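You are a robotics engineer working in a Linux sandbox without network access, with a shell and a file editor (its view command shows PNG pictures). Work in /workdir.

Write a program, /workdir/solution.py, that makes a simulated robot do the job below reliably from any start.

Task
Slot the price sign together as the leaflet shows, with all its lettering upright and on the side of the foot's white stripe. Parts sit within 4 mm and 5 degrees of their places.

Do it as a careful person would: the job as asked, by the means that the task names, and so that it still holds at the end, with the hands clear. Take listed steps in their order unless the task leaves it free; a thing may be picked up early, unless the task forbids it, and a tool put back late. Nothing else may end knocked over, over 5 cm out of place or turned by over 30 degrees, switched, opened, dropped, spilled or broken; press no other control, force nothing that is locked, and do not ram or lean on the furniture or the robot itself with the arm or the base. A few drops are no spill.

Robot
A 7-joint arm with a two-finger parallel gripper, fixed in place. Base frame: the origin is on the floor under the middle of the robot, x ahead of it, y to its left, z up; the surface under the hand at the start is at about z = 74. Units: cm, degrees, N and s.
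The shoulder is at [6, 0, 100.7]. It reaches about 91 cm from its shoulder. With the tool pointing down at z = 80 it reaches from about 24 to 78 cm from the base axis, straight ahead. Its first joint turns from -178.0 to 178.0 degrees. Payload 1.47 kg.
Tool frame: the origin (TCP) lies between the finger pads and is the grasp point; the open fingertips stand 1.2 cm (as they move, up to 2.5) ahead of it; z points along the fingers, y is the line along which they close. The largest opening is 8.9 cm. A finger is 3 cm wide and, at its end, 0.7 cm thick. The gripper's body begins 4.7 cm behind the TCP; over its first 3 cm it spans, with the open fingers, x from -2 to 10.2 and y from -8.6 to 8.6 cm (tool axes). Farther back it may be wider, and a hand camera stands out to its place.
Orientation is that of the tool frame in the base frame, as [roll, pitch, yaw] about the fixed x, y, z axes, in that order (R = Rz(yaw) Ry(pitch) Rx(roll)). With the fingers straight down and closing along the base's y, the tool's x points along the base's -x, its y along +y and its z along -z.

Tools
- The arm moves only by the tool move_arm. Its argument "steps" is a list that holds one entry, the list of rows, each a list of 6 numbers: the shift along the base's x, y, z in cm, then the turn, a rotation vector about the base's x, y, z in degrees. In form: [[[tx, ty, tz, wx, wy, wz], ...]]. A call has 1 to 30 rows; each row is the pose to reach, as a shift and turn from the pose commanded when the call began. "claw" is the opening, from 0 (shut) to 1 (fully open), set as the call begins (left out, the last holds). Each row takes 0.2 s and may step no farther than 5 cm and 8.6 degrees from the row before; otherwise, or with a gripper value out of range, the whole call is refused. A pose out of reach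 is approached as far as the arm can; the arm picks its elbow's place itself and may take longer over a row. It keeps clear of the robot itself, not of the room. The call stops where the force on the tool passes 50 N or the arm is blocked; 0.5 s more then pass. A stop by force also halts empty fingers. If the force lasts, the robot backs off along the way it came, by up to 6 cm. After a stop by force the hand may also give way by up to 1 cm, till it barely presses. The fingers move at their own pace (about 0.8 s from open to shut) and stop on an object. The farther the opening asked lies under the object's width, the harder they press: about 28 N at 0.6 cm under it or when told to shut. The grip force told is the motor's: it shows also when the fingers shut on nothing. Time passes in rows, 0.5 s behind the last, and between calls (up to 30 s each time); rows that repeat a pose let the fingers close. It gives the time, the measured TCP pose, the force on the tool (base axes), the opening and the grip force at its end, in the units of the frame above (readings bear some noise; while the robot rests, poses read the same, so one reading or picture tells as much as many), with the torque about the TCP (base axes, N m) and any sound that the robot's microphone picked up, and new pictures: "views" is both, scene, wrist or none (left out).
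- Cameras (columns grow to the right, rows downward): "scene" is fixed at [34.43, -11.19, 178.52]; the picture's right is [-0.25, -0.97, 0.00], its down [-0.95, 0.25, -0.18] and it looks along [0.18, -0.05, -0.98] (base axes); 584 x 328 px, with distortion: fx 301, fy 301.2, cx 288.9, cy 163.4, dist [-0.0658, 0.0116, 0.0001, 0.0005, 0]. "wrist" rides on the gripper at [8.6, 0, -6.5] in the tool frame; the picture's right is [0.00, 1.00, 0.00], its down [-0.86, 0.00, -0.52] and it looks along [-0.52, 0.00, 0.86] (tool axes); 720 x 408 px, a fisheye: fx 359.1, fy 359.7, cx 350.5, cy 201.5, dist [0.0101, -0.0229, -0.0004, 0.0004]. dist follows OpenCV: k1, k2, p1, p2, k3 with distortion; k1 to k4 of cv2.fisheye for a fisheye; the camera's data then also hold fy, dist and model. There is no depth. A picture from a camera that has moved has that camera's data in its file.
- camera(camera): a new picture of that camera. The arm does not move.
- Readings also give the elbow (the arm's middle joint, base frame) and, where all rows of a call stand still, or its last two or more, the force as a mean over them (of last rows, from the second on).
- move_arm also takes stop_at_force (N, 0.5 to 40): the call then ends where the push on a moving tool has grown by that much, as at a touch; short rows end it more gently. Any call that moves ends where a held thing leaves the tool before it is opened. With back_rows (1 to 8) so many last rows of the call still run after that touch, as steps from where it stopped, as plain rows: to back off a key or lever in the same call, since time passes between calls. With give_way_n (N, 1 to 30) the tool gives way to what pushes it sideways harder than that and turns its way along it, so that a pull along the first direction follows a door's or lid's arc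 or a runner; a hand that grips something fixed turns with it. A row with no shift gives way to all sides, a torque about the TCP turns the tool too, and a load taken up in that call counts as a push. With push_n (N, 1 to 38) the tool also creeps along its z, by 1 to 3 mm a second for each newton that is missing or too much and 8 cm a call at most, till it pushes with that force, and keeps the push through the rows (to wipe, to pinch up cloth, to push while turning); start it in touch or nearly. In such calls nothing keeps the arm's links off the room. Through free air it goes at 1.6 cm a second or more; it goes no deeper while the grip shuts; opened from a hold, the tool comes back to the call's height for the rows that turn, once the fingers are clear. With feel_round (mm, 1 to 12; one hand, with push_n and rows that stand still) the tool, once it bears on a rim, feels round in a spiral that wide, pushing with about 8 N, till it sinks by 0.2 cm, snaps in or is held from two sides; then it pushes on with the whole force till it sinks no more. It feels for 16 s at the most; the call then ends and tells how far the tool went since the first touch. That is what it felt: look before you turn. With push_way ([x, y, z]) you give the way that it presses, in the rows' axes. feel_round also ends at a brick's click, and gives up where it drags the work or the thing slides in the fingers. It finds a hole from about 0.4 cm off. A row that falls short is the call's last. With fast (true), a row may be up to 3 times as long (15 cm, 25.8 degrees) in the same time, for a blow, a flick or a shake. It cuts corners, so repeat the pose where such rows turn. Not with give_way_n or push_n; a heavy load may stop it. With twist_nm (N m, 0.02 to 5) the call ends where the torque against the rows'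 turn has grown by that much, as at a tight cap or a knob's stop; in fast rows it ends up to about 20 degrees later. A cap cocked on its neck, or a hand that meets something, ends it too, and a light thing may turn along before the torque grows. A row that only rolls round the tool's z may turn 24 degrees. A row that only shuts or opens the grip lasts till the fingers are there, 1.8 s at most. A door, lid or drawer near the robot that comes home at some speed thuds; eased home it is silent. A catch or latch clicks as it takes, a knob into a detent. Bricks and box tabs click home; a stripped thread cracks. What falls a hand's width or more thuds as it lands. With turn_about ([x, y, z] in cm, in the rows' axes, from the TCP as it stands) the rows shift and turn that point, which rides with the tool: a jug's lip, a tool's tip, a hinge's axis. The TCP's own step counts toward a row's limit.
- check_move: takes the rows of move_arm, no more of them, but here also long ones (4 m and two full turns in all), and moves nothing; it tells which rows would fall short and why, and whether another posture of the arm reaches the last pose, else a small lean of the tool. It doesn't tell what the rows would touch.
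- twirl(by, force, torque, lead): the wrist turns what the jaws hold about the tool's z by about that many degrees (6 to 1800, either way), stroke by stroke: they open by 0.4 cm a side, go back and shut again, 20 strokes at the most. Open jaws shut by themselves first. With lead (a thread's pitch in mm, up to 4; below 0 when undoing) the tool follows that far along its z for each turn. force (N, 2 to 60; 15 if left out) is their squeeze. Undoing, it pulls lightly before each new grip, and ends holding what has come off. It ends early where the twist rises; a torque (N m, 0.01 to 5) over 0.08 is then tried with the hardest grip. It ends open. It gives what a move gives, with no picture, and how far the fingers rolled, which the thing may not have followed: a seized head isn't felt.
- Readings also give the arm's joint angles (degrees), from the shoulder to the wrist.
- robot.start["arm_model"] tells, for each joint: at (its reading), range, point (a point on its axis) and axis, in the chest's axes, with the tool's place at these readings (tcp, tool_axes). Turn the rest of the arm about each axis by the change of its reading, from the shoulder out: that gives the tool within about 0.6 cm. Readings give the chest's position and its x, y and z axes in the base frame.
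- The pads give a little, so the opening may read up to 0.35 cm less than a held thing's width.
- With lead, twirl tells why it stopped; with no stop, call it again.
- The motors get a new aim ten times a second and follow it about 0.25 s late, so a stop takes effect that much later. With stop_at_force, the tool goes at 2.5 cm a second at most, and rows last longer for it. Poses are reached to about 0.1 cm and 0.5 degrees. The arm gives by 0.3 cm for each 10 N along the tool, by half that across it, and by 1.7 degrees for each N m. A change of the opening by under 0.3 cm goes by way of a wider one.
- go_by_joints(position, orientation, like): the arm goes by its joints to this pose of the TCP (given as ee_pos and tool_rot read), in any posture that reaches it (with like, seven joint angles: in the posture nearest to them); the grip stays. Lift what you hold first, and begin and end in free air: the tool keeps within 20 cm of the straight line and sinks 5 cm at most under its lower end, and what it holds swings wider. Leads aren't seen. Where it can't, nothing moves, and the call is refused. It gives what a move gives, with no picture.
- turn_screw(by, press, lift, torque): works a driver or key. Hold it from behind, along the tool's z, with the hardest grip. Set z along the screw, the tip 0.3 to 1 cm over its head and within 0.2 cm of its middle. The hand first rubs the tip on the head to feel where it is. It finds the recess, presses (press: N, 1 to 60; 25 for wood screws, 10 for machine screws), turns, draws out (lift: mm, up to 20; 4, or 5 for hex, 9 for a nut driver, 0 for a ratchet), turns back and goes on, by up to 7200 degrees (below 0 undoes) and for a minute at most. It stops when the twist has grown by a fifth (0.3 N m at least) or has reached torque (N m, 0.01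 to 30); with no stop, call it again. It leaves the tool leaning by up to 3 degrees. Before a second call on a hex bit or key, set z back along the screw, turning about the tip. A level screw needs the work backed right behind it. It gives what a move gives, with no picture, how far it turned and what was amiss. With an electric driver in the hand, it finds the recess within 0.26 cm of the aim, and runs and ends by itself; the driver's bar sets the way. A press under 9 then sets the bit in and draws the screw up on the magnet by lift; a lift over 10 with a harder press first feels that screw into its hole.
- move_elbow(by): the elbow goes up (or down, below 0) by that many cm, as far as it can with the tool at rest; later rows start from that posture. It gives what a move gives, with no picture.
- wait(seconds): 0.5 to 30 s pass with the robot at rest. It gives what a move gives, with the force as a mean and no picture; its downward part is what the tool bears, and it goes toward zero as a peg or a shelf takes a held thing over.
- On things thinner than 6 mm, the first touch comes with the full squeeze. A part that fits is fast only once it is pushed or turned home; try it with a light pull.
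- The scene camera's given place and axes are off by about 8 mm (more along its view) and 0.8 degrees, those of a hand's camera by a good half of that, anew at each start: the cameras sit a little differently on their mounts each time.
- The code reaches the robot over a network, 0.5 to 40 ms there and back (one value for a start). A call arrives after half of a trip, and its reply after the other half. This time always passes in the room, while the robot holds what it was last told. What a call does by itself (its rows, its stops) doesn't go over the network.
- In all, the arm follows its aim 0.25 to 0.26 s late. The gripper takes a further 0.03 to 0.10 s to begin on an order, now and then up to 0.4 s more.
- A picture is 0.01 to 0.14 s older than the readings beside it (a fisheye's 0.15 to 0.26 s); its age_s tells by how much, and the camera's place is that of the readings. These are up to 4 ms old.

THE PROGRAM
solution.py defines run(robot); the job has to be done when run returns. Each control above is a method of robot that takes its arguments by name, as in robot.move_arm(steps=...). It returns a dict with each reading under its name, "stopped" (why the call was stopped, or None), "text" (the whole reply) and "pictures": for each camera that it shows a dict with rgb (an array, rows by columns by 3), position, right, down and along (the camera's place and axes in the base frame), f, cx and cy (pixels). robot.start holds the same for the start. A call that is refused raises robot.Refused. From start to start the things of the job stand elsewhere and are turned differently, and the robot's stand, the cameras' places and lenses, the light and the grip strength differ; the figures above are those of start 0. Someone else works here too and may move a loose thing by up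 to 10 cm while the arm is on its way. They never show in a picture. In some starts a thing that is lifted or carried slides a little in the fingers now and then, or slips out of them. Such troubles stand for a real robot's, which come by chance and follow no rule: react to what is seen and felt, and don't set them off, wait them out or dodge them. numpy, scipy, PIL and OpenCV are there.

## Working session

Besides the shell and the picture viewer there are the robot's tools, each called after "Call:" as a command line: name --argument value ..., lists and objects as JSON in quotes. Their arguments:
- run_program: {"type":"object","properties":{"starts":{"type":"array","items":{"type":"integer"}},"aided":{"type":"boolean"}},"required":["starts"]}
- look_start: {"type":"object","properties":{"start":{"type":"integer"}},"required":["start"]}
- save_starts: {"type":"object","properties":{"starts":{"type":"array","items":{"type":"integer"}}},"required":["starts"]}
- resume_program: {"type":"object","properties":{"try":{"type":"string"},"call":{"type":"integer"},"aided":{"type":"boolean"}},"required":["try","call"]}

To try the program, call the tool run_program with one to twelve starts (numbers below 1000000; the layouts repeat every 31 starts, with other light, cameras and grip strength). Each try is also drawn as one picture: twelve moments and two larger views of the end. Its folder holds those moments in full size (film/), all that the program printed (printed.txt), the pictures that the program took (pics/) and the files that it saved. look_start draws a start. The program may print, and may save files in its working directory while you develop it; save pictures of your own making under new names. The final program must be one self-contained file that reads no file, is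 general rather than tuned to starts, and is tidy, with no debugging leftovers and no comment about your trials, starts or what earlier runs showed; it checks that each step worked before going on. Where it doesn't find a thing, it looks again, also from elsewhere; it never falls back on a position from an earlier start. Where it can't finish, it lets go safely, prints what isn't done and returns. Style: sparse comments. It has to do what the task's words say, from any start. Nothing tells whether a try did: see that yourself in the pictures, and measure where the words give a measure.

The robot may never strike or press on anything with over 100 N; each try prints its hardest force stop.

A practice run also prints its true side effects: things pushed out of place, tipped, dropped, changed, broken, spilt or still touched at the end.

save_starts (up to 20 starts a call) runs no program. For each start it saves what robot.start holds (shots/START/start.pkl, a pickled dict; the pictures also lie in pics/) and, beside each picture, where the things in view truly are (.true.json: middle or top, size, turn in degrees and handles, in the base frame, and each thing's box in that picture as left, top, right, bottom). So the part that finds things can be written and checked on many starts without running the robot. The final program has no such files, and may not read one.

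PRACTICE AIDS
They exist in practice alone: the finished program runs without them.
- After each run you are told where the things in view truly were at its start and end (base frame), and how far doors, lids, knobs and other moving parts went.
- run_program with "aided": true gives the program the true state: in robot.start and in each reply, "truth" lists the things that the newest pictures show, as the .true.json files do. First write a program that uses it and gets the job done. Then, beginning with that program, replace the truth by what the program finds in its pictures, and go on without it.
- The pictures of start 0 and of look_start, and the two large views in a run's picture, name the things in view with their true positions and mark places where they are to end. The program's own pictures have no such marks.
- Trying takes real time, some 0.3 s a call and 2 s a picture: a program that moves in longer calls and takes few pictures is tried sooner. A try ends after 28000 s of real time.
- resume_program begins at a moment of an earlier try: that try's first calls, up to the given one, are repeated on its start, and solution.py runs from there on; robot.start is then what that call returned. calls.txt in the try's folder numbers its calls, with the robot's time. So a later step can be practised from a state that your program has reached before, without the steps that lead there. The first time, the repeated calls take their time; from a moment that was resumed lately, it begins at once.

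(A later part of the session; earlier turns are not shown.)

```bash
cd /workdir; sed -n 620,1000p solution.py
```

```text
    def posture(self, tool, boxes=()):
        """The easiest joint angles in which the arm can come down to this pose, and their cost."""
        if self.slack(tool) < 0.2:
            return None, np.inf
        bearing, options = heading_of(tool[:3, 3] - self.shoulder), []
        for swivel, roll in itertools.product((-45, 0, 45), (-110, 0, 110)):
            joints = self.solve(tool, np.array([bearing - swivel, 15, swivel, 100, 0, 65, roll]))
            if joints is not None:
                points, radii = self.link_points(joints)
                gap = min(gap_to(points, radii, boxes), (points[:, 2] - radii).min() - self.camera.table)
                if gap > 0.5:
                    options.append((joints, self.strain(joints) + abs(joints - self.joints).max() / 900 + max(0, 3 - gap)))
        ladder = self.ladder(tool)
        for joints, cost in sorted(options, key=lambda option: option[1]):
            if self.follow(joints, ladder) is not None:
                return joints, cost
        return None, np.inf

    def outline(self, tool):
        points, radii = hand_points(self.opening)
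        return apply(tool, np.vstack([points, self.load])), np.r_[radii, np.zeros(len(self.load))]

    def headroom(self, tool):
        points, radii = self.outline(tool)
        return (points[:, 2] - radii).min() - self.ceiling

    def depth_at_back(self, points, radii):
        """How far these balls reach into the back of the table, where the leaflet and the glasses stand."""
        limit = np.interp(points[:, 1], AREA_Y, self.camera.back) + 0.3 * (points[:, 2] - self.camera.table)
        return (points[:, 0] + radii - limit).max()

    def within_reach(self, tool, slack):
        inward = np.r_[(self.shoulder - tool[:3, 3])[:2], 0]
        for _ in range(120):
            if self.slack(tool) >= slack:
                break
            tool = shift(*inward / norm(inward) * 0.25) @ tool
        return tool

    def ladder(self, tool):
        """Poses from this one up to the travelling height, drawn in only as far as the reach needs."""
        rise, slack = max(0.0, 0.5 - self.headroom(tool)), min(self.slack(tool), 3.0)
        heights = np.linspace(0, rise, int(rise / 4) + 2)[1:]
        return [self.within_reach(shift(z=h) @ tool, min(3.0, slack + 0.15 * h)) for h in heights]

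    def send(self, rows, opening=None, look=False, **options):
        if opening is not None:
            options["claw"] = float(np.clip(opening / 8.88, 0, 1))
        if look:
            options["views"] = "wrist"
        reply = self.read(self.robot.move_arm(steps=[[[float(v) for v in row] for row in rows]], **options))
        return View(self.camera, reply["pictures"]["wrist"], self.tool, self.opening) if look else None

    def move(self, *path, guard=None, rest=0, opening=None, look=False, pace=4.5):
        """Go straight through these poses. With a guard (N) a touch ends the move, else it is trouble."""
        poses, start = [], self.aim
        for last, pose in zip((start,) + path, path):
            distance, angle = apart(last, pose)
            count = max(1, int(np.ceil(max(distance / pace, angle / 8))))
            poses += [between(last, pose, k / count) for k in range(1, count + 1)]
        poses += [path[-1]] * (2 if look else rest)
        view, options = None, {"stop_at_force": guard} if guard else {}
        while poses:
            batch, poses = poses[:30], poses[30:]
            rows = [np.r_[p[:3, 3] - self.aim[:3, 3], turn_between(self.aim, p)] for p in batch]
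            self.aim = batch[-1]
            view = self.send(rows, opening, look and not poses, **options)
            if self.stopped and guard and "changed by as much" in self.stopped:
                way = (path[-1] - start)[:3, 3]
                self.aim = between(start, path[-1], (self.tool - start)[:3, 3] @ way / (way @ way))
                break
            if self.stopped:
                raise Trouble("the arm was stopped: " + self.stopped)
        return view

    def feel(self, pose, guard, pace=4.5):
        """Go to this pose; True if something is in the way. A stop counts once it recurs in the same place."""
        for attempt in range(5):
            before = self.tool
            self.move(pose, guard=guard, pace=pace)
            if not self.stopped or (attempt and apart(before, self.tool)[0] < 0.15):
                break
        return bool(self.stopped)

    def slide(self, offset, **options):
        return self.move(shift(*offset) @ self.aim, **options)

    def ease(self, target):
        """Go to this pose, slowly at the end: the faster the arm goes, the more it wavers."""
        way = (self.aim - target)[:3, 3]
        way = way / max(1.0, norm(way))
        self.move(*[shift(*way * left) @ target for left in (0.8, 0.4, 0.2, 0.1, 0.05, 0.02, 0)])
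        distance, angle = apart(self.tool, target)
        if distance > 0.7 or angle > 3:
            raise Trouble("the arm falls short of a pose")

    def grip(self, opening, look=False):
        return self.send([np.zeros(6)] * 2, opening, look)

    def rise(self, opening=None):
        if self.headroom(self.aim) < 0:
            self.move(*self.ladder(self.aim), opening=opening)

    def swing(self, goal, splits=4):
        """Change the posture at travelling height, by way of raised postures where the way would sag."""
        tools = [self.forward(joints)[0] for joints in np.linspace(self.joints, goal, 13)]
        line = np.linspace(tools[0][:3, 3], tools[-1][:3, 3], 13)
        heights = [tool[2, 3] for tool in tools]
        clear = (min(map(self.headroom, tools[1:])) > -1.3 and min(heights) > min(heights[0], heights[-1]) - 3
                 and norm([tool[:3, 3] for tool in tools] - line, axis=1).max() < 14
                 and max(self.depth_at_back(*self.outline(tool)) for tool in tools[1:-1]) < 2)
        if clear or not splits:
            angles = Rotation.from_matrix(tools[-1][:3, :3]).as_euler("xyz", degrees=True)
            try:
                self.aim, before = tools[-1], self.aim
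                self.read(self.robot.go_by_joints(position=tools[-1][:3, 3].tolist(), orientation=angles.tolist(),
                                                  like=goal.tolist()))
                if self.stopped:
                    raise Trouble("the arm was stopped: " + self.stopped)
                return
            except self.robot.Refused:
                self.aim = before
                if not splits:
                    return self.move(tools[-1])
        via = tools[6]
        via = shift(z=max(0.0, line[6, 2] - via[2, 3], 1.5 - self.headroom(via))) @ via
        via = self.within_reach(shift(x=-max(0.0, self.depth_at_back(*self.outline(via)))) @ via, 4)
        middle = self.solve(via, (self.joints + goal) / 2)
        if middle is None:
            raise Trouble("the arm found no way")
        self.swing(middle, splits - 1)
        self.swing(goal, splits - 1)

    def travel(self, tool, joints=None, opening=None, look=False):
        """Up, over and down to this pose."""
        self.rise(opening)
        ladder = self.ladder(tool)
        top = self.follow(joints, [tool] + ladder)
        if top is None:
            top = self.follow(self.posture(tool)[0], ladder)
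        if top is None:
            raise Trouble("a pose is out of reach")
        self.swing(top)
        view = self.move(*ladder[-2::-1], tool, guard=15, opening=opening, look=look)
        if self.stopped:
            raise Bump("the hand met something on its way down")
        return view

    def rub(self, offset, force):
        """Move the tool slowly by this offset while it keeps pressing along the fingers."""
        self.send(np.outer(np.linspace(0, 1, 31)[1:], [*offset, 0, 0, 0]), push_n=force)
        self.aim = self.tool


LETTERED = ("name", "price", "header")


class Part:
    """A loose part has a pose; one that sits in the sign also has a place, its pose on the foot."""

    def __init__(self, name, shape, kind, pose=None):
        self.name, self.shape, self.kind = name, shape, kind
        self.pose, self.last_pose, self.place = pose, None, None
        self.lettering, self.facing_known, self.checked = None, False, False

    @property
    def loose(self):
        return self.place is None and self.kind not in ("foot", "rest")

    @property
    def boxes(self):
        return [] if self.pose is None else [(self.pose, half) for half in self.shape.boxes[:2]]


class Scene:
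    def __init__(self, camera):
        self.camera = camera
        self.foot, self.header = Part("foot", FOOT, "foot"), Part("header", HEADER, "header")
        self.uprights = [Part("upright", UPRIGHT, "upright") for _ in MORTISES]
        self.slats = [Part(f"{colour} {kind} slat", Shape(colour, half, 0.2), kind)
                      for colour in ROWS for kind, half in SLAT_HALVES.items()]
        self.rests = {kind: Part(f"{kind} slat rest", shape, "rest") for kind, shape in RESTS.items()}
        self.parts = [self.foot, *self.slats, *self.rests.values(), self.header, *self.uprights]
        self.free, self.random = None, np.random.default_rng(0)

    @property
    def seated(self):
        return [part for part in self.parts if part.place is not None]

    @property
    def known(self):
        return [part for part in self.parts if part.pose is not None]

    def boxes(self, *without):
        return [box for part in self.parts if part not in without for box in part.boxes]

    @staticmethod
    def gap(part, other):
        return gap_to(apply(part.pose, part.shape.edges[:, 0]), 0, other.boxes)

    def shows(self, view, part):
        return view.sees(apply(part.pose, part.shape.edges[:, 0]), self.boxes(part)).mean() > 0.7

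    def put(self, part, pose):
        part.pose, part.last_pose = pose, part.last_pose if pose is None else pose
        if part is self.foot:
            for other in self.seated:
                other.pose = None if pose is None else pose @ other.place

    def fit(self, part, views, reach, pose=None, screens=()):
        """Fit a loose part near the given or the known pose; the foot with what sits on it, unless that is askew."""
        pose, own = part.pose if pose is None else pose, [(part.shape, ALONE)]
        riders = self.seated if part is self.foot else []
        boxes = self.boxes(part, *riders) + list(screens)
        fit = Fit(own + [(rider.shape, rider.place) for rider in riders], pose, views, ON_TABLE, reach, boxes)
        if part.shape is UPRIGHT and fit.match < 0.8:
            pale = Fit([(PALE_UPRIGHT, ALONE)], pose, views, ON_TABLE, reach, boxes)
            if pale.good and pale.match > fit.match:
                return pale
        if riders and fit.match < 0.7:
            boxes += [(pose @ rider.place, rider.shape.half + [0.3, 0.3, 0]) for rider in riders]
            alone = Fit(own, pose, views, ON_TABLE, reach, boxes)
            if alone.good and alone.match > 0.7 and alone.seen > 60:
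                return alone
        return fit

    def confirm(self, part, views, screens=()):
        for reach in (0.4, 1.2):
            fit = self.fit(part, views, reach, screens=screens)
            if fit.good:
                self.put(part, fit.pose)
                return True
        return False

    def glimpses(self, part, pose, views, reach):
        """The edges of a part in each view that shows it, however badly the views agree."""
        freedom = (2, 2, 2 if reach > 0.5 else 0.05, 0, 0, 3)
        fits = [Fit([(part.shape, ALONE)], pose, [view], freedom, reach, self.boxes(part)) for view in views]
        return [fit.found[0] for fit in fits if fit.good]

    def calibrate(self, views, reaches):
        for reach in reaches:
            sightings = [(part, self.glimpses(part, part.pose, views, reach)) for part in self.known
                         if part.kind != "rest"]
            calibrate(self.camera, [(part, edges) for part, edges in sightings if edges])

    def get_bearings(self, views):
        """Learn the camera's colour cast from the table and its mount from the foot."""
        points = grid(np.arange(36.0, 78), np.arange(-55.0, 12), [TABLE])
        tones = np.vstack([view.sample(view.tones(), view.project(points[view.sees(points)])) for view in views])
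        self.camera.cast = np.median(tones[tones[:, 0] < np.percentile(tones[:, 0], 60)], 0)

        def support(pose):
            return sum(edges["weight"].sum() for edges in self.glimpses(self.foot, pose, views, 1.5))

        self.foot.pose = max((fit.pose for fit in self.candidates(self.foot, views)), key=support, default=None)
        self.calibrate(views, (1.5, 1.0, 0.6))
        self.foot.pose = None

    def chart_table(self, views):
        """Mark the table that is free of other things, and where these begin at its back."""
        chart = footprint_map(views, "table", [self.camera.table], [(pose, half + 0.5) for pose, half in self.boxes()])
        taken = cv2.medianBlur(np.uint8(chart < 0.25), 3)
        blank_out(chart, self.boxes(), 2.5, 1.0)
        self.free = cv2.erode(np.uint8(chart > 0.5) & 1 - taken, np.ones((5, 5), np.uint8)) > 0
        solid = cv2.morphologyEx(taken, cv2.MORPH_OPEN, np.ones((5, 5), np.uint8)) & (AREA_X > 72)[:, None]
        front = np.where(solid, AREA_X[:, None], 86.5).min(0).clip(73, 86.5)
        self.camera.back = cv2.erode(front[None], np.ones((1, 11), np.uint8))[0] - 0.5

    def update(self, views, parts, screens=()):
        """Confirm these parts, and search for those that may be taken to rest in the usual way. Returns the lost."""
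        lost = [part for part in parts if part.pose is None or not self.confirm(part, views, screens)]
        for part in lost:
            self.put(part, None)
        for part in lost + lost:
            if part.pose is None and (part.last_pose is None or part.kind in ("foot", "rest")):
                self.find(part, views)
        return [part for part in lost if part.pose is None]

    def candidates(self, part, views):
        table, others = self.camera.table, self.boxes(part)
        if part.kind == "rest":
            for slat, slot in itertools.product(self.slats, (-1, 0, 1)):
                if part is self.rests[slat.kind] and slat.pose is not None and slat.place is None:
                    pose = slat.pose @ shift(y=slot * SLOT_PITCH)
                    yield self.fit(part, views, 0.3, placed(pose, [*pose[:2, 3], table + part.shape.half[2]]))
        elif part.kind == "foot" and self.seated:
            for found, way in itertools.product(search(views, FOOT, table, others), (ALONE, ABOUT)):
                yield self.fit(part, views, 1.2, found.pose @ way)
        else:
            yield from search(views, part.shape, table + (SLOT_FLOOR if part.kind in BAYS else 0), others)
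            for slat, slot in itertools.product(self.slats, (-2, -1, 1, 2)):
                if slat.kind == part.kind and slat.pose is not None and slat.place is None:
                    yield self.fit(part, views, 0.3, slat.pose @ shift(y=slot * SLOT_PITCH))

    def find(self, part, views):
        fit = max(self.candidates(part, views), key=lambda fit: fit.merit, default=None)
        if fit is None or not fit.good:
            return
        pose = fit.pose
        if part is self.foot and not self.seated:
            pose = min((pose, pose @ ABOUT), key=lambda way: self.hole_tone(way, views))
        self.put(part, pose)
        part.facing_known = part.kind not in LETTERED

    def hole_tone(self, foot, views):
        """Brightness where the middle mortise would be, against the wood beside it."""
        points = apply(foot, grid([MORTISES[1]], (0, -2, 2), [FOOT.half[2]]))
        tones = [view.sample(view.tones(), view.project(points))[:, 2] for view in views if view.sees(points).all()]
        return np.mean([tone[0] - tone[1:].mean() for tone in tones] or [0])

    def find_any_way(self, part, views, point):
        """Search near the point for a part that may lie or lean in any way."""
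        shape, boxes = part.shape, self.boxes(part)
        traces, fits = Traces(views, shape, self.known, self.free), []
        looks = (UPRIGHT, PALE_UPRIGHT) if shape is UPRIGHT else (shape,)
        for _ in range(4):
            guess = traces.guess(shape, point, self.random) @ shape.lengthwise
            for roll, look in itertools.product((0, 45, 90, 135) if shape.colour == "wood" else (0,), looks):
                pose = guess @ turn("z", roll) @ inv(shape.lengthwise)
                for reach in (1.0, 0.5):
                    fit = Fit([(look, ALONE)], pose, views, ANY_WAY, reach, boxes)
                    pose = fit.pose
                fits += [fit] * bool(fit.good)
            if any(fit.match > 0.8 for fit in fits):
                break
        if not fits:
            return
        fit = max(fits, key=lambda fit: fit.match)
        axis = fit.pose[:3, abs(fit.pose[2, :3]).argmax()]
        flat = spin(np.degrees(np.cross(axis, [0, 0, np.sign(axis[2])]))) @ fit.pose
        flat = placed(flat, [*fit.pose[:2, 3], self.camera.table + (abs(flat[2, :3]) * shape.boxes).sum(1).max()])
        lying = self.fit(part, views, 0.4, flat)
        if apart(flat, fit.pose)[0] < 0.35 and apart(flat, fit.pose)[1] < 8 and lying.match > fit.match - 0.07:
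            fit = lying
        if fit.match > 0.57:
            self.put(part, fit.pose)
            part.facing_known = part.kind not in LETTERED

    def read_facings(self, views):
        """Tell front from back by the lettering, and up from down by how that looked when it was first read."""
        for part in self.known:
            if part.facing_known:
                continue
            faces = [[see_face(view, part.shape, part.pose @ way, self.boxes(part)) for view in views] for way in (ALONE, ABOUT)]
            front, back = [max((face.contrast for face in side if face), default=0) for side in faces]
            if max(front, back) < 0.18 or abs(front - back) < 0.09:
                continue
            pose = part.pose @ (ALONE if front > back else ABOUT)
            patch = max(filter(None, faces[int(front < back)]), key=lambda face: face.sharpness).patch
            if part.lettering is None:
                part.lettering = patch
            upright, inverted = resemblance(patch, part.lettering), resemblance(patch[::-1, ::-1], part.lettering)
            if max(upright, inverted) > 0.5:
                self.put(part, pose @ DOWN if inverted > upright + 0.06 * pose[2, 2] else pose)
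                part.facing_known = True

    def misfit(self, part, views):
        """How many tolerances the part is from its place in the sign, and its pose; inf if it isn't seen near there."""
        base = shift(z=-part.shape.half[2])
        rise = 0.03 if part.checked else 2
        freedom = (0.2, 0.03, rise, 0.5, 3, 0.3) if part.kind in BAYS else (0.03, 0.03, rise, 3, 3, 1)
        for reach in (0.3, 1.0):
            fit = Fit([(part.shape, inv(base))], part.pose @ base, views, freedom, reach, self.boxes(part), self.foot.pose)
            if fit.good:
                pose = fit.pose @ inv(base)
                distance, angle = apart(pose, part.pose)
                lean = np.degrees(norm(pose[:2, 2])) if part.kind == "upright" else 0
                return max(distance / 0.4, angle / 5, lean / 2), pose
        return np.inf, None


Grip = namedtuple("Grip", "pose width cost seats")
Plan = namedtuple("Plan", "cost grip rock opening joints")
Push = namedtuple("Push", "tool step joints rolls")


class Goal(namedtuple("Goal", "place foot depth", defaults=(None, 0.0))):
    """A place on the foot, with the depth of its socket, or else a pose on the table."""

    @property
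```

```bash
cd /workdir; sed -n 1000,1400p solution.py
```

```text
    @property
    def pose(self):
        return self.foot.pose @ self.place if self.foot else self.place


def hand_at(heading, lean, x, z):
    return turn("z", heading) @ shift(x, 0, z) @ turn("y", lean) @ DOWN


def grips_from_above(part):
    size = 2 * part.shape.half
    if part.kind == "header":
        for heading, lean, x in itertools.product((0, 180), (0, 15, 30), (0, -4, 4)):
            yield Grip(hand_at(heading, lean, x, 1.8), size[1], lean / 20 + abs(x), x == 0)
    if part.kind in BAYS:
        for heading, lean in itertools.product((0, 180), (0, 12)):
            yield Grip(hand_at(heading, lean, 0, 3.1), size[1], lean / 8, True)
    if part.kind == "price":
        for heading, lean in itertools.product((90, 270), (0, 20, 35)):
            yield Grip(hand_at(heading, lean, 0, 1.9), size[0], lean / 40, False)


def grips_along(part, frame):
    """Grips from the frame's -x side. A slanted hand can turn a part from lying to standing on end, and back."""
    depth, width, length = 2 * part.shape.half @ abs(frame[:3, :3])
    end = 4.0 if part.kind == "header" else length / 2 - 0.9
    for lean, shallow, z in itertools.product((45, 55, 35, 15, 0, -25), (0, 0.9), (0.7, 2.2, 4.0, 6.0, -2.5, -5.0)):
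        if abs(z) > end or shallow and depth < 2:
            continue
        seats = part.kind == "upright" and lean > 30 and 0 < z < 5 and not shallow
        pose = frame @ hand_at(0, lean - 90, min(depth - 0.2, 2.6) - shallow - depth / 2 - finger_drop(width, lean), z)
        yield Grip(pose, width, 0.6 * (lean != 45) + 0.7 * abs(z - 0.7) + 2 * (not seats) + 2 * shallow, seats)


@functools.lru_cache(maxsize=None)
def grips(part):
    """Poses of the tool in the part's frame; with some of them the part can't go into the sign."""
    frames = [part.shape.lengthwise @ end @ turn("z", roll) for end in (ALONE, DOWN) for roll in (0, 90, 180, 270)]
    if part.kind == "price":
        frames += [way @ turn("z", 90) for way in LOOKALIKES]
    return list(grips_from_above(part)) + [grip for frame in frames for grip in grips_along(part, frame)]


def stages(part):
    """The attitudes in which the part rests on the table, by how many grips they are from the sign."""
    if part.kind == "upright":
        return [[turn("y", 90) @ turn("z", roll) for roll in (0, 90, 180, 270)]]
    return [[ALONE], [turn("y", 90), turn("y", -90)], [turn("x", angle) for angle in (90, -90, 180)]]


def suits(part, attitude, grip):
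    """Whether the hand comes from above and clears the table when the part rests in this attitude."""
    tool = shift(z=abs(attitude[2, :3]) @ part.shape.half) @ attitude @ grip.pose
    points, radii = hand_points(grip.width + 1.3)
    return tool[2, 2] < -0.5 and (apply(tool, points)[:, 2] - radii).min() > 0.1


def rockings(part, pose, grip, boxes):
    """Ways to close on the part, the easiest first: (how that turns it, cost, opening).

    For more reach, the closing fingers can tip a standing part a little or swivel a lying one.
    """
    yield ALONE, 0, min(8.8, grip.width + 2.4)
    yield ALONE, 1.2, grip.width + 1.3
    if part.kind != "upright" and grip.seats and pose[2, 2] > 0.99:
        for angle in (-5, 5, -9, 9):
            yield shift(z=-1.8) @ turn("x", angle) @ shift(z=1.8), abs(angle) / 5, grip.width + 2.6
    elif (pose @ grip.pose)[2, 2] < -0.5 and abs(pose[2, :3]) @ part.shape.half < 2:
        for angle in (-10, 10, -18, 18, -30, 30, -42, 42):
            rock = shift(*grip.pose[:3, 3]) @ spin(pose[2, :3] * angle) @ shift(*-grip.pose[:3, 3])
            opening = min(8.8, grip.width + max(2.6, abs(angle) / 7))
            points, radii = hand_points(opening)
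            if (gap_to(apply(pose @ rock, part.shape.edges[::4, 0]), 0, boxes) > 0.5
                    and gap_to(apply(rock @ grip.pose, points), radii, [(ALONE, part.shape.half)]) > 0.2):
                yield rock, abs(angle) / 10, opening
    yield ALONE, 2.6, grip.width + 0.8


def seat_goals(part, foot, place):
    top = FOOT.half[2] + 2 * UPRIGHT.half[2] + TENON
    depth = top - place[2, 3] + part.shape.half[2] if part.kind in BAYS else TENON
    return [Goal(place @ way, foot, depth) for way in (LOOKALIKES if part.kind == "upright" else [ALONE])]


def stop_short(part, goal, tool):
    """How far above its seat a slat has to be let go, because the hand doesn't fit between the uprights."""
    if not goal.foot or part.kind not in BAYS:
        return 0.0
    tenon_tops = goal.pose[2, 3] - part.shape.half[2] + goal.depth
    return max(0.0, tenon_tops - 6.0 + 5 * norm(tool[:2, 2]) - tool[2, 3])


def overhang(part, pose, tool):
    """How far the hand has to go straight up to be clear of the part."""
    return max(1.5, 1.3 * (apply(pose, part.shape.corners)[:, 2].max() - tool[2, 3]))


class Planner:
    def __init__(self, arm, scene):
        self.arm, self.scene = arm, scene
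        self.attempt, self.failures = None, []

    def note_failure(self):
        self.failures += [] if self.attempt is None else [self.attempt]
        self.attempt = None

    def doubt(self, tool):
        """Cost of trying a pick again that has failed before; inf after two failures."""
        count = sum(norm((tool - other)[:3, 3]) < 2.5 and apart(tool, other)[1] < 25 for other in self.failures)
        return 1.5 * count if count < 2 else np.inf

    def awkwardness(self, tool, lift, opening, boxes):
        """Cost of having the hand at this pose and this much above it; inf if it can't be there."""
        slack = min(self.arm.slack(tool), self.arm.slack(shift(z=lift) @ tool)) if tool[2, 2] < -0.5 else 0
        if slack < 0.3:
            return np.inf
        points, radii = hand_points(opening)
        points = apply(tool, points)
        lowest = (points[:, 2] - radii).min() - self.scene.camera.table
        if lowest < 0.1 or self.arm.depth_at_back(points, radii) > 0:
            return np.inf
        gap = gap_to(points, radii, boxes)
        return np.inf if gap < 0.1 else 2 * max(0, 1.2 - gap) + max(0, 1.8 - slack) + max(0, slack - 38) / 3

    def open_above(self, tool, opening, boxes):
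        """Whether the hand can come down to this pose from the travelling height."""
        points, radii = hand_points(opening)
        return all(gap_to(apply(pose, points), radii, boxes) > 0 for pose in self.arm.ladder(tool))

    def goal_cost(self, part, goal, hand, width):
        tool = goal.pose @ hand
        short = stop_short(part, goal, tool)
        boxes = [] if goal.foot and part.kind in BAYS else self.scene.boxes(part)
        lift = goal.depth + 0.6 - short if goal.foot else overhang(part, goal.pose, tool)
        return self.awkwardness(shift(z=short) @ tool, lift, width + 1.4, boxes)

    def choose_goal(self, part, goals, hand, width):
        """The easiest of these goals with this hold: (cost, goal, joints above it)."""
        best = np.inf, None, None
        rough = sorted(((self.goal_cost(part, goal, hand, width), goal) for goal in goals), key=lambda g: g[0])
        for cost, goal in rough[:6]:
            if cost < best[0]:
                joints, strain = self.arm.posture(shift(z=goal.depth + 0.6) @ goal.pose @ hand, self.scene.boxes(part))
                best = min(best, (cost + strain, goal, joints), key=lambda option: option[0])
        return best

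    def holds(self, part, goals, among):
        """Those of the grips with which the part can be brought to one of the goals, that cost included."""
        for grip in among:
            cost = min([self.goal_cost(part, goal, grip.pose, grip.width)
                        for goal in goals if grip.seats or not goal.foot], default=np.inf)
            if cost < np.inf:
                yield grip._replace(cost=grip.cost + cost)

    def picks(self, part, pose, among):
        """Plans, still without a posture, for taking the part from this pose with these grips."""
        boxes = self.scene.boxes(part)
        for grip in among:
            best, (points, radii) = Plan(np.inf, grip, None, None, None), hand_points(grip.width + 0.3)
            for rock, cost, opening in rockings(part, pose, grip, boxes):
                if cost > best.cost + 0.2:
                    break
                tool = pose @ rock @ grip.pose
                cost += self.awkwardness(tool, overhang(part, pose, tool), opening, boxes) + self.doubt(tool)
                if cost < best.cost and gap_to(apply(tool, points), radii, boxes) > -0.1:
                    best = Plan(cost, grip, rock, opening, None)
            if best.cost < np.inf:
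                yield best._replace(cost=best.cost + grip.cost)

    def plan(self, part, goals):
        """The easiest way to take the part so that it can be brought to one of these goals, or None."""
        best, boxes = None, self.scene.boxes(part)
        plans = self.picks(part, part.pose, self.holds(part, goals, grips(part)))
        for plan in sorted(plans, key=lambda plan: plan.cost)[:20]:
            if best and plan.cost > best.cost:
                break
            tool = part.pose @ plan.rock @ plan.grip.pose
            if self.open_above(tool, plan.opening, boxes + part.boxes):
                joints, strain = self.arm.posture(tool, boxes)
                cost = plan.cost + strain + self.choose_goal(part, goals, plan.grip.pose, plan.grip.width)[0]
                if cost < (best.cost if best else np.inf):
                    best = plan._replace(cost=cost, joints=joints)
        return best

    def spots(self, part, near, attitudes, keep_clear=()):
        """Free places on the table where the part can be set down in these attitudes, the handiest first."""
        table, boxes, found = self.scene.camera.table, self.scene.boxes(part) + list(keep_clear), []
        length = abs(attitudes[0][0, :3]) @ part.shape.boxes[-1]
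        for x, y, yaw in grid(np.arange(38.0, 66, 4), np.arange(-44.0, 20, 4), np.arange(0, 360, 30)):
            line = apply(shift(x, y, table + 1) @ turn("z", yaw), grid(np.linspace(-length, length, 9), [0], [0]))
            gap = gap_to(line, 1.5, boxes) if self.on_free_table(line) else 0
            if gap > 3:
                found.append((max(0, 8 - gap) + norm([x, y] - near[:2, 3]) / 15 + abs(np.hypot(x, y) - 52) / 10, x, y, yaw))
        for (_, x, y, yaw), attitude in itertools.product(sorted(found)[:240], attitudes):
            yield Goal(shift(x, y, table + abs(attitude[2, :3]) @ part.shape.half) @ turn("z", yaw) @ attitude)

    def staging(self, part, goals):
        """The part and spots to set it down, as far on its way to the goals as one grip gets it; or None."""
        at_hand = [plan.grip for plan in self.picks(part, part.pose, grips(part))]
        for attitudes in stages(part) if at_hand else ():
            onward = [grip for grip in grips(part) if any(suits(part, attitude, grip) for attitude in attitudes)]
            onward = sorted(self.holds(part, goals[::1 + len(goals) // 12], onward), key=lambda grip: grip.cost)[:8]
            goals = first(60, (spot for spot in self.spots(part, part.pose, attitudes)
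                               if any(plan.cost < onward[0].cost + 2 for plan in self.picks(part, spot.pose, onward))))
            spots = first(24, (spot for spot in goals if any(self.holds(part, [spot], at_hand))))
            if spots and self.plan(part, spots):
                return part, spots
        return None

    def clearing(self, part):
        """A loose part close beside this one and spots to set it aside, or None."""
        for other in self.scene.known:
            if other is not part and other.loose and self.scene.gap(part, other) < 2.5:
                spots = first(24, self.spots(other, other.pose, stages(other)[0]))
                if self.plan(other, spots):
                    return other, spots
        return None

    def shove(self, part):
        """How shut fingers can push a hemmed-in part to where it can be gripped, or None."""
        boxes, table, middle = self.scene.boxes(part), self.scene.camera.table, part.pose[:3, 3]
        rim, axis = apply(part.pose, part.shape.edges[:, 0]), (part.pose @ part.shape.lengthwise)[:3, 2]
        least = [min(0.3, gap_to(rim, 0, [box]) - 0.15) for box in boxes]

        def effort(step):
            return min([plan.cost for plan in self.picks(part, shift(*step) @ part.pose, grips(part))], default=np.inf)

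        def push(tool, step, rolls):
            path = [shift(*step * k) @ tool for k in np.linspace(0, 1, 8)]
            if (all(self.awkwardness(pose, 6, 0, boxes) < np.inf for pose in path) and self.doubt(tool) < np.inf
                    and self.open_above(tool, 0, boxes + part.boxes)):
                joints = self.arm.posture(tool, boxes)[0]
                end = self.arm.follow(joints, path)
                if end is not None and gap_to(*self.arm.link_points(end), boxes) > 0.5:
                    return Push(tool, step, joints, rolls)
            return None

        blocked, enough = set(), min(8, effort(np.zeros(3)) - 1)
        for distance, side in itertools.product(np.arange(2.0, 23, 2), (0, 180, 90, 270)):
            way = turn("z", heading_of(axis) + side)[:3, 0]
            step, extent = way * distance, ((middle - rim) @ way).max()
            swept = np.vstack([rim + step - way * back for back in np.arange(0, 2, 0.25)])
            if side in blocked or any(gap_to(swept, gap, [box]) < 0 for box, gap in zip(boxes, least)):
                blocked.add(side)
                continue
            if not self.on_free_table(np.array([middle + step + way * extent])) or effort(step) > enough:
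                continue
            low = max(middle[2] - extent * axis[2] * (axis @ way) - 0.3, table + 0.25)
            levels = (low, low + 0.3, max(low, rim[:, 2].max() - 0.55))
            for aside, heading, lean, level in itertools.product((0, 1, -1), (0, 180, 90, 270), (0, 25, -25), levels):
                hand = hand_at(heading_of(way) + heading, lean, 0, 0)
                tips = apply(hand, box_corners((1.5, 1.3, 0)) + [0, 0, finger_reach(0)])
                point = middle - way * (extent + 0.6 + (tips @ way).max()) + aside * np.cross([0, 0, 1], way)
                tool = shift(*point[:2], level - tips[:, 2].min()) @ hand
                if found := push(tool, step + 0.9 * way, False):
                    return found
        # Where the fingers can't get behind an upright, they roll it over by its top.
        for side, along, heading, lean in itertools.product((90, 270), (0, -4, 4), (0, 180), (0, 25)):
            way = turn("z", heading_of(axis) + side)[:3, 0]
            top = shift(*middle + along * axis + 0.45 * way + [0, 0, 1.05])
            tool = top @ hand_at(heading_of(axis) + heading, lean, 0, 0) @ shift(1.5 * (lean > 0), 0, -finger_reach(0))
            if (part.kind == "upright" and gap_to(rim + 1.2 * way, 0, boxes) > 0.5
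                    and gap_to(rim + 3 * way, 0, boxes) > 0.5 and (found := push(tool, 3.6 * way, True))):
                return found
        return None

    def on_free_table(self, points):
        """Whether the first look round showed bare table, or only the sign's own parts, at these points."""
        cells = np.round((points[:, :2] - [AREA_X[0], AREA_Y[0]]) / CELL).astype(int)
        inside = ((cells >= 0) & (cells < self.scene.free.shape)).all()
        return inside and self.scene.free[cells[:, 0], cells[:, 1]].all()

    def viewpoint(self, point, azimuths, slant, distance):
        """The easiest pose from which the camera looks at the point, heading along one of these azimuths."""
        best, options = (np.inf, None, None), []
        for azimuth, roll in itertools.product(azimuths, range(0, 360, 45)):
            eye = shift(*point) @ turn("z", azimuth) @ turn("y", 180 - slant) @ turn("z", roll)
            for extra in range(0, 21, 2):
                tool = eye @ shift(z=-distance - extra) @ inv(EYE)
                if self.arm.headroom(tool) > 0:
                    break
            if (self.arm.slack(tool) > 2 and tool[2, 2] < -0.3 and norm(tool[:2, 3]) > 28
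                    and self.arm.depth_at_back(*self.arm.outline(tool)) < 0):
                options.append((extra / 10 + 0.4 * abs(np.sin(np.radians(roll))) + apart(tool, self.arm.tool)[1] / 150, tool))
        for cost, tool in sorted(options, key=lambda option: option[0])[:10]:
            if cost < best[0]:
                joints, strain = self.arm.posture(tool, self.scene.boxes())
                best = min(best, (cost + strain, tool, joints), key=lambda option: option[0])
        return best[1:]


WIDE = 8.9
TOURS = (
    (((60, 14, 118), 0, 31), ((58, -34, 118), 0, 31), ((55, -36, 106), -90, 0), ((50, 10, 106), 70, 0)),
    (((44, 20, 112), 30, 35), ((64, -10, 112), 0, 31), ((42, -40, 112), -40, 35), ((40, -8, 114), -70, 20)),
    (((56, 0, 124), -90, 31), ((52, -46, 114), -20, 25), ((52, 28, 114), 40, 25)),
)
SETBACKS_PER_STEP, SETBACKS_IN_ALL = 7, 24


class Job:
    def __init__(self, robot):
        self.camera = Camera()
        self.arm, self.scene = Arm(robot, self.camera), Scene(self.camera)
        self.planner = Planner(self.arm, self.scene)
        self.held = self.hold = self.seen_hold = self.width = None
        self.faults = set()
        slats = [([slat], shift(BAYS[slat.kind], 0, FOOT.half[2] + (2 * (i // 2) + 1) * slat.shape.half[2]))
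                 for i, slat in enumerate(self.scene.slats)]
        self.steps = [(self.scene.uprights, shift(x, 0, FOOT.half[2] + UPRIGHT.half[2])) for x in MORTISES]
        self.steps += slats + [([self.scene.header], shift(z=FOOT.half[2] + 2 * UPRIGHT.half[2] + HEADER.half[2]))]

    @property
    def steps_left(self):
        return [(parts, place) for parts, place in self.steps if not any(part.place is place for part in parts)]

    # Looking

    @property
    def screens(self):
        return [(self.arm.tool @ self.hold, half) for half in self.held.shape.boxes[:2]] if self.held else []

    def look_from(self, position, heading, lean):
        tool = turn("z", heading + 180) @ turn("y", lean) @ DOWN
        tool = self.arm.within_reach(placed(tool, position - tool[:3, :3] @ EYE[:3, 3]), 3)
        if self.scene.free is not None:
            tool = self.arm.within_reach(shift(z=max(0.0, 0.5 - self.arm.headroom(tool))) @ tool, 3)
        joints = self.arm.posture(tool)[0]
        return [] if joints is None else [self.arm.travel(tool, joints, WIDE, look=True)]

    def look_at(self, point, azimuths, slant, distance):
        tool, joints = self.planner.viewpoint(point, azimuths, slant, distance)
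        return [] if tool is None else [self.arm.travel(tool, joints, None if self.held else WIDE, look=True)]

    def look_round(self, point):
        return [view for side, slant in ((90, 32), (0, 32), (-90, 32), (180, 20))
                for view in self.look_at(point, heading_of(point) + side + np.array([0, -25, 25]), slant, 28)]

    def outlooks(self):
        """Sets of views: of the table, of what the sign hides, and of the table from other sides."""
        for tour in TOURS:
            yield [view for stop in tour for view in self.look_from(*stop)]
            if tour is TOURS[0] and self.scene.seated and self.scene.foot.pose is not None:
                yield self.look_round(self.scene.foot.pose[:3, 3] + [0, 0, 4])

    def survey(self):
        """Look round till every part is found."""
        scene = self.scene
        lost = [part for part in scene.parts if part.place is None]
        for count, views in enumerate(filter(None, self.outlooks())):
            if scene.free is None:
                scene.get_bearings(views)
            lost = scene.update(views, lost)
            if scene.free is None and scene.foot.pose is not None:
                above = [min(scene.foot.pose[0, 3], 66), scene.foot.pose[1, 3], self.camera.table + 21]
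                scene.calibrate(views + self.look_from(above, 70, 31) + self.look_from(above, -70, 31), (0.6, 0.3))
                lost = scene.update(views, lost)
                scene.chart_table(views)
            scene.read_facings(views)
            for part in lost:
                if scene.free is not None and part.loose and (part.last_pose is not None or count > 1):
                    self.track_down(part, views)
            lost = [part for part in lost if part.pose is None]
            if all(part.kind == "rest" for part in lost):
                return
        if scene.foot.pose is None:
            raise Trouble("the foot is not to be found")

    def track_down(self, part, views):
        """Look closely wherever these views show the lost part's colour."""
        scene = self.scene
        for point in Traces(views, part.shape, scene.known, scene.free).places(part):
            close = self.look_round(point)
            if len(close) > 1:
                scene.find_any_way(part, close, point)
            if part.pose is not None:
                return scene.read_facings(close)

    def insist_on(self, part, views):
        if not self.scene.confirm(part, views):
            self.scene.put(part, None)
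            raise Trouble(f"the {part.name} is no longer where it was")

    def read_facing(self, part):
        for aside, way in itertools.product((0, 35), (0, 180)):
            if part.facing_known or abs(part.pose[2, 1]) > 0.7:
                return
            front = heading_of(part.pose[:2, 1] * np.sign(part.pose[:2, 1] @ part.pose[:2, 3]))
            views = self.look_at(part.pose[:3, 3], [front + way + aside, front + way - aside - 15], 38, 26)
            if views and self.scene.shows(views[0], part):
                self.insist_on(part, views)
                self.scene.read_facings(views)

    def see_held(self, view, hold):
        """Fit the held part, which may have slid between the pads: its hold, and whether the view rules that out."""
        shape, boxes, fits = self.held.shape, self.scene.boxes(), []
        axis, reach = (hold @ shape.lengthwise)[:3, 2], shape.corners.max()
        slides = [*grid(np.arange(-1.5, 2.1, 0.25), [0], np.arange(0, 2.3, 0.25)), *np.outer(np.arange(-reach, reach, 0.3), axis)]
        for slide in sorted(slides, key=norm):
            fit = Fit([(shape, ALONE)], view.tool @ shift(*slide) @ hold, [view],
                      (0.3, 0.15, 0.3, 0.3, 0.2, 0.3), 0, boxes, view.tool)
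```

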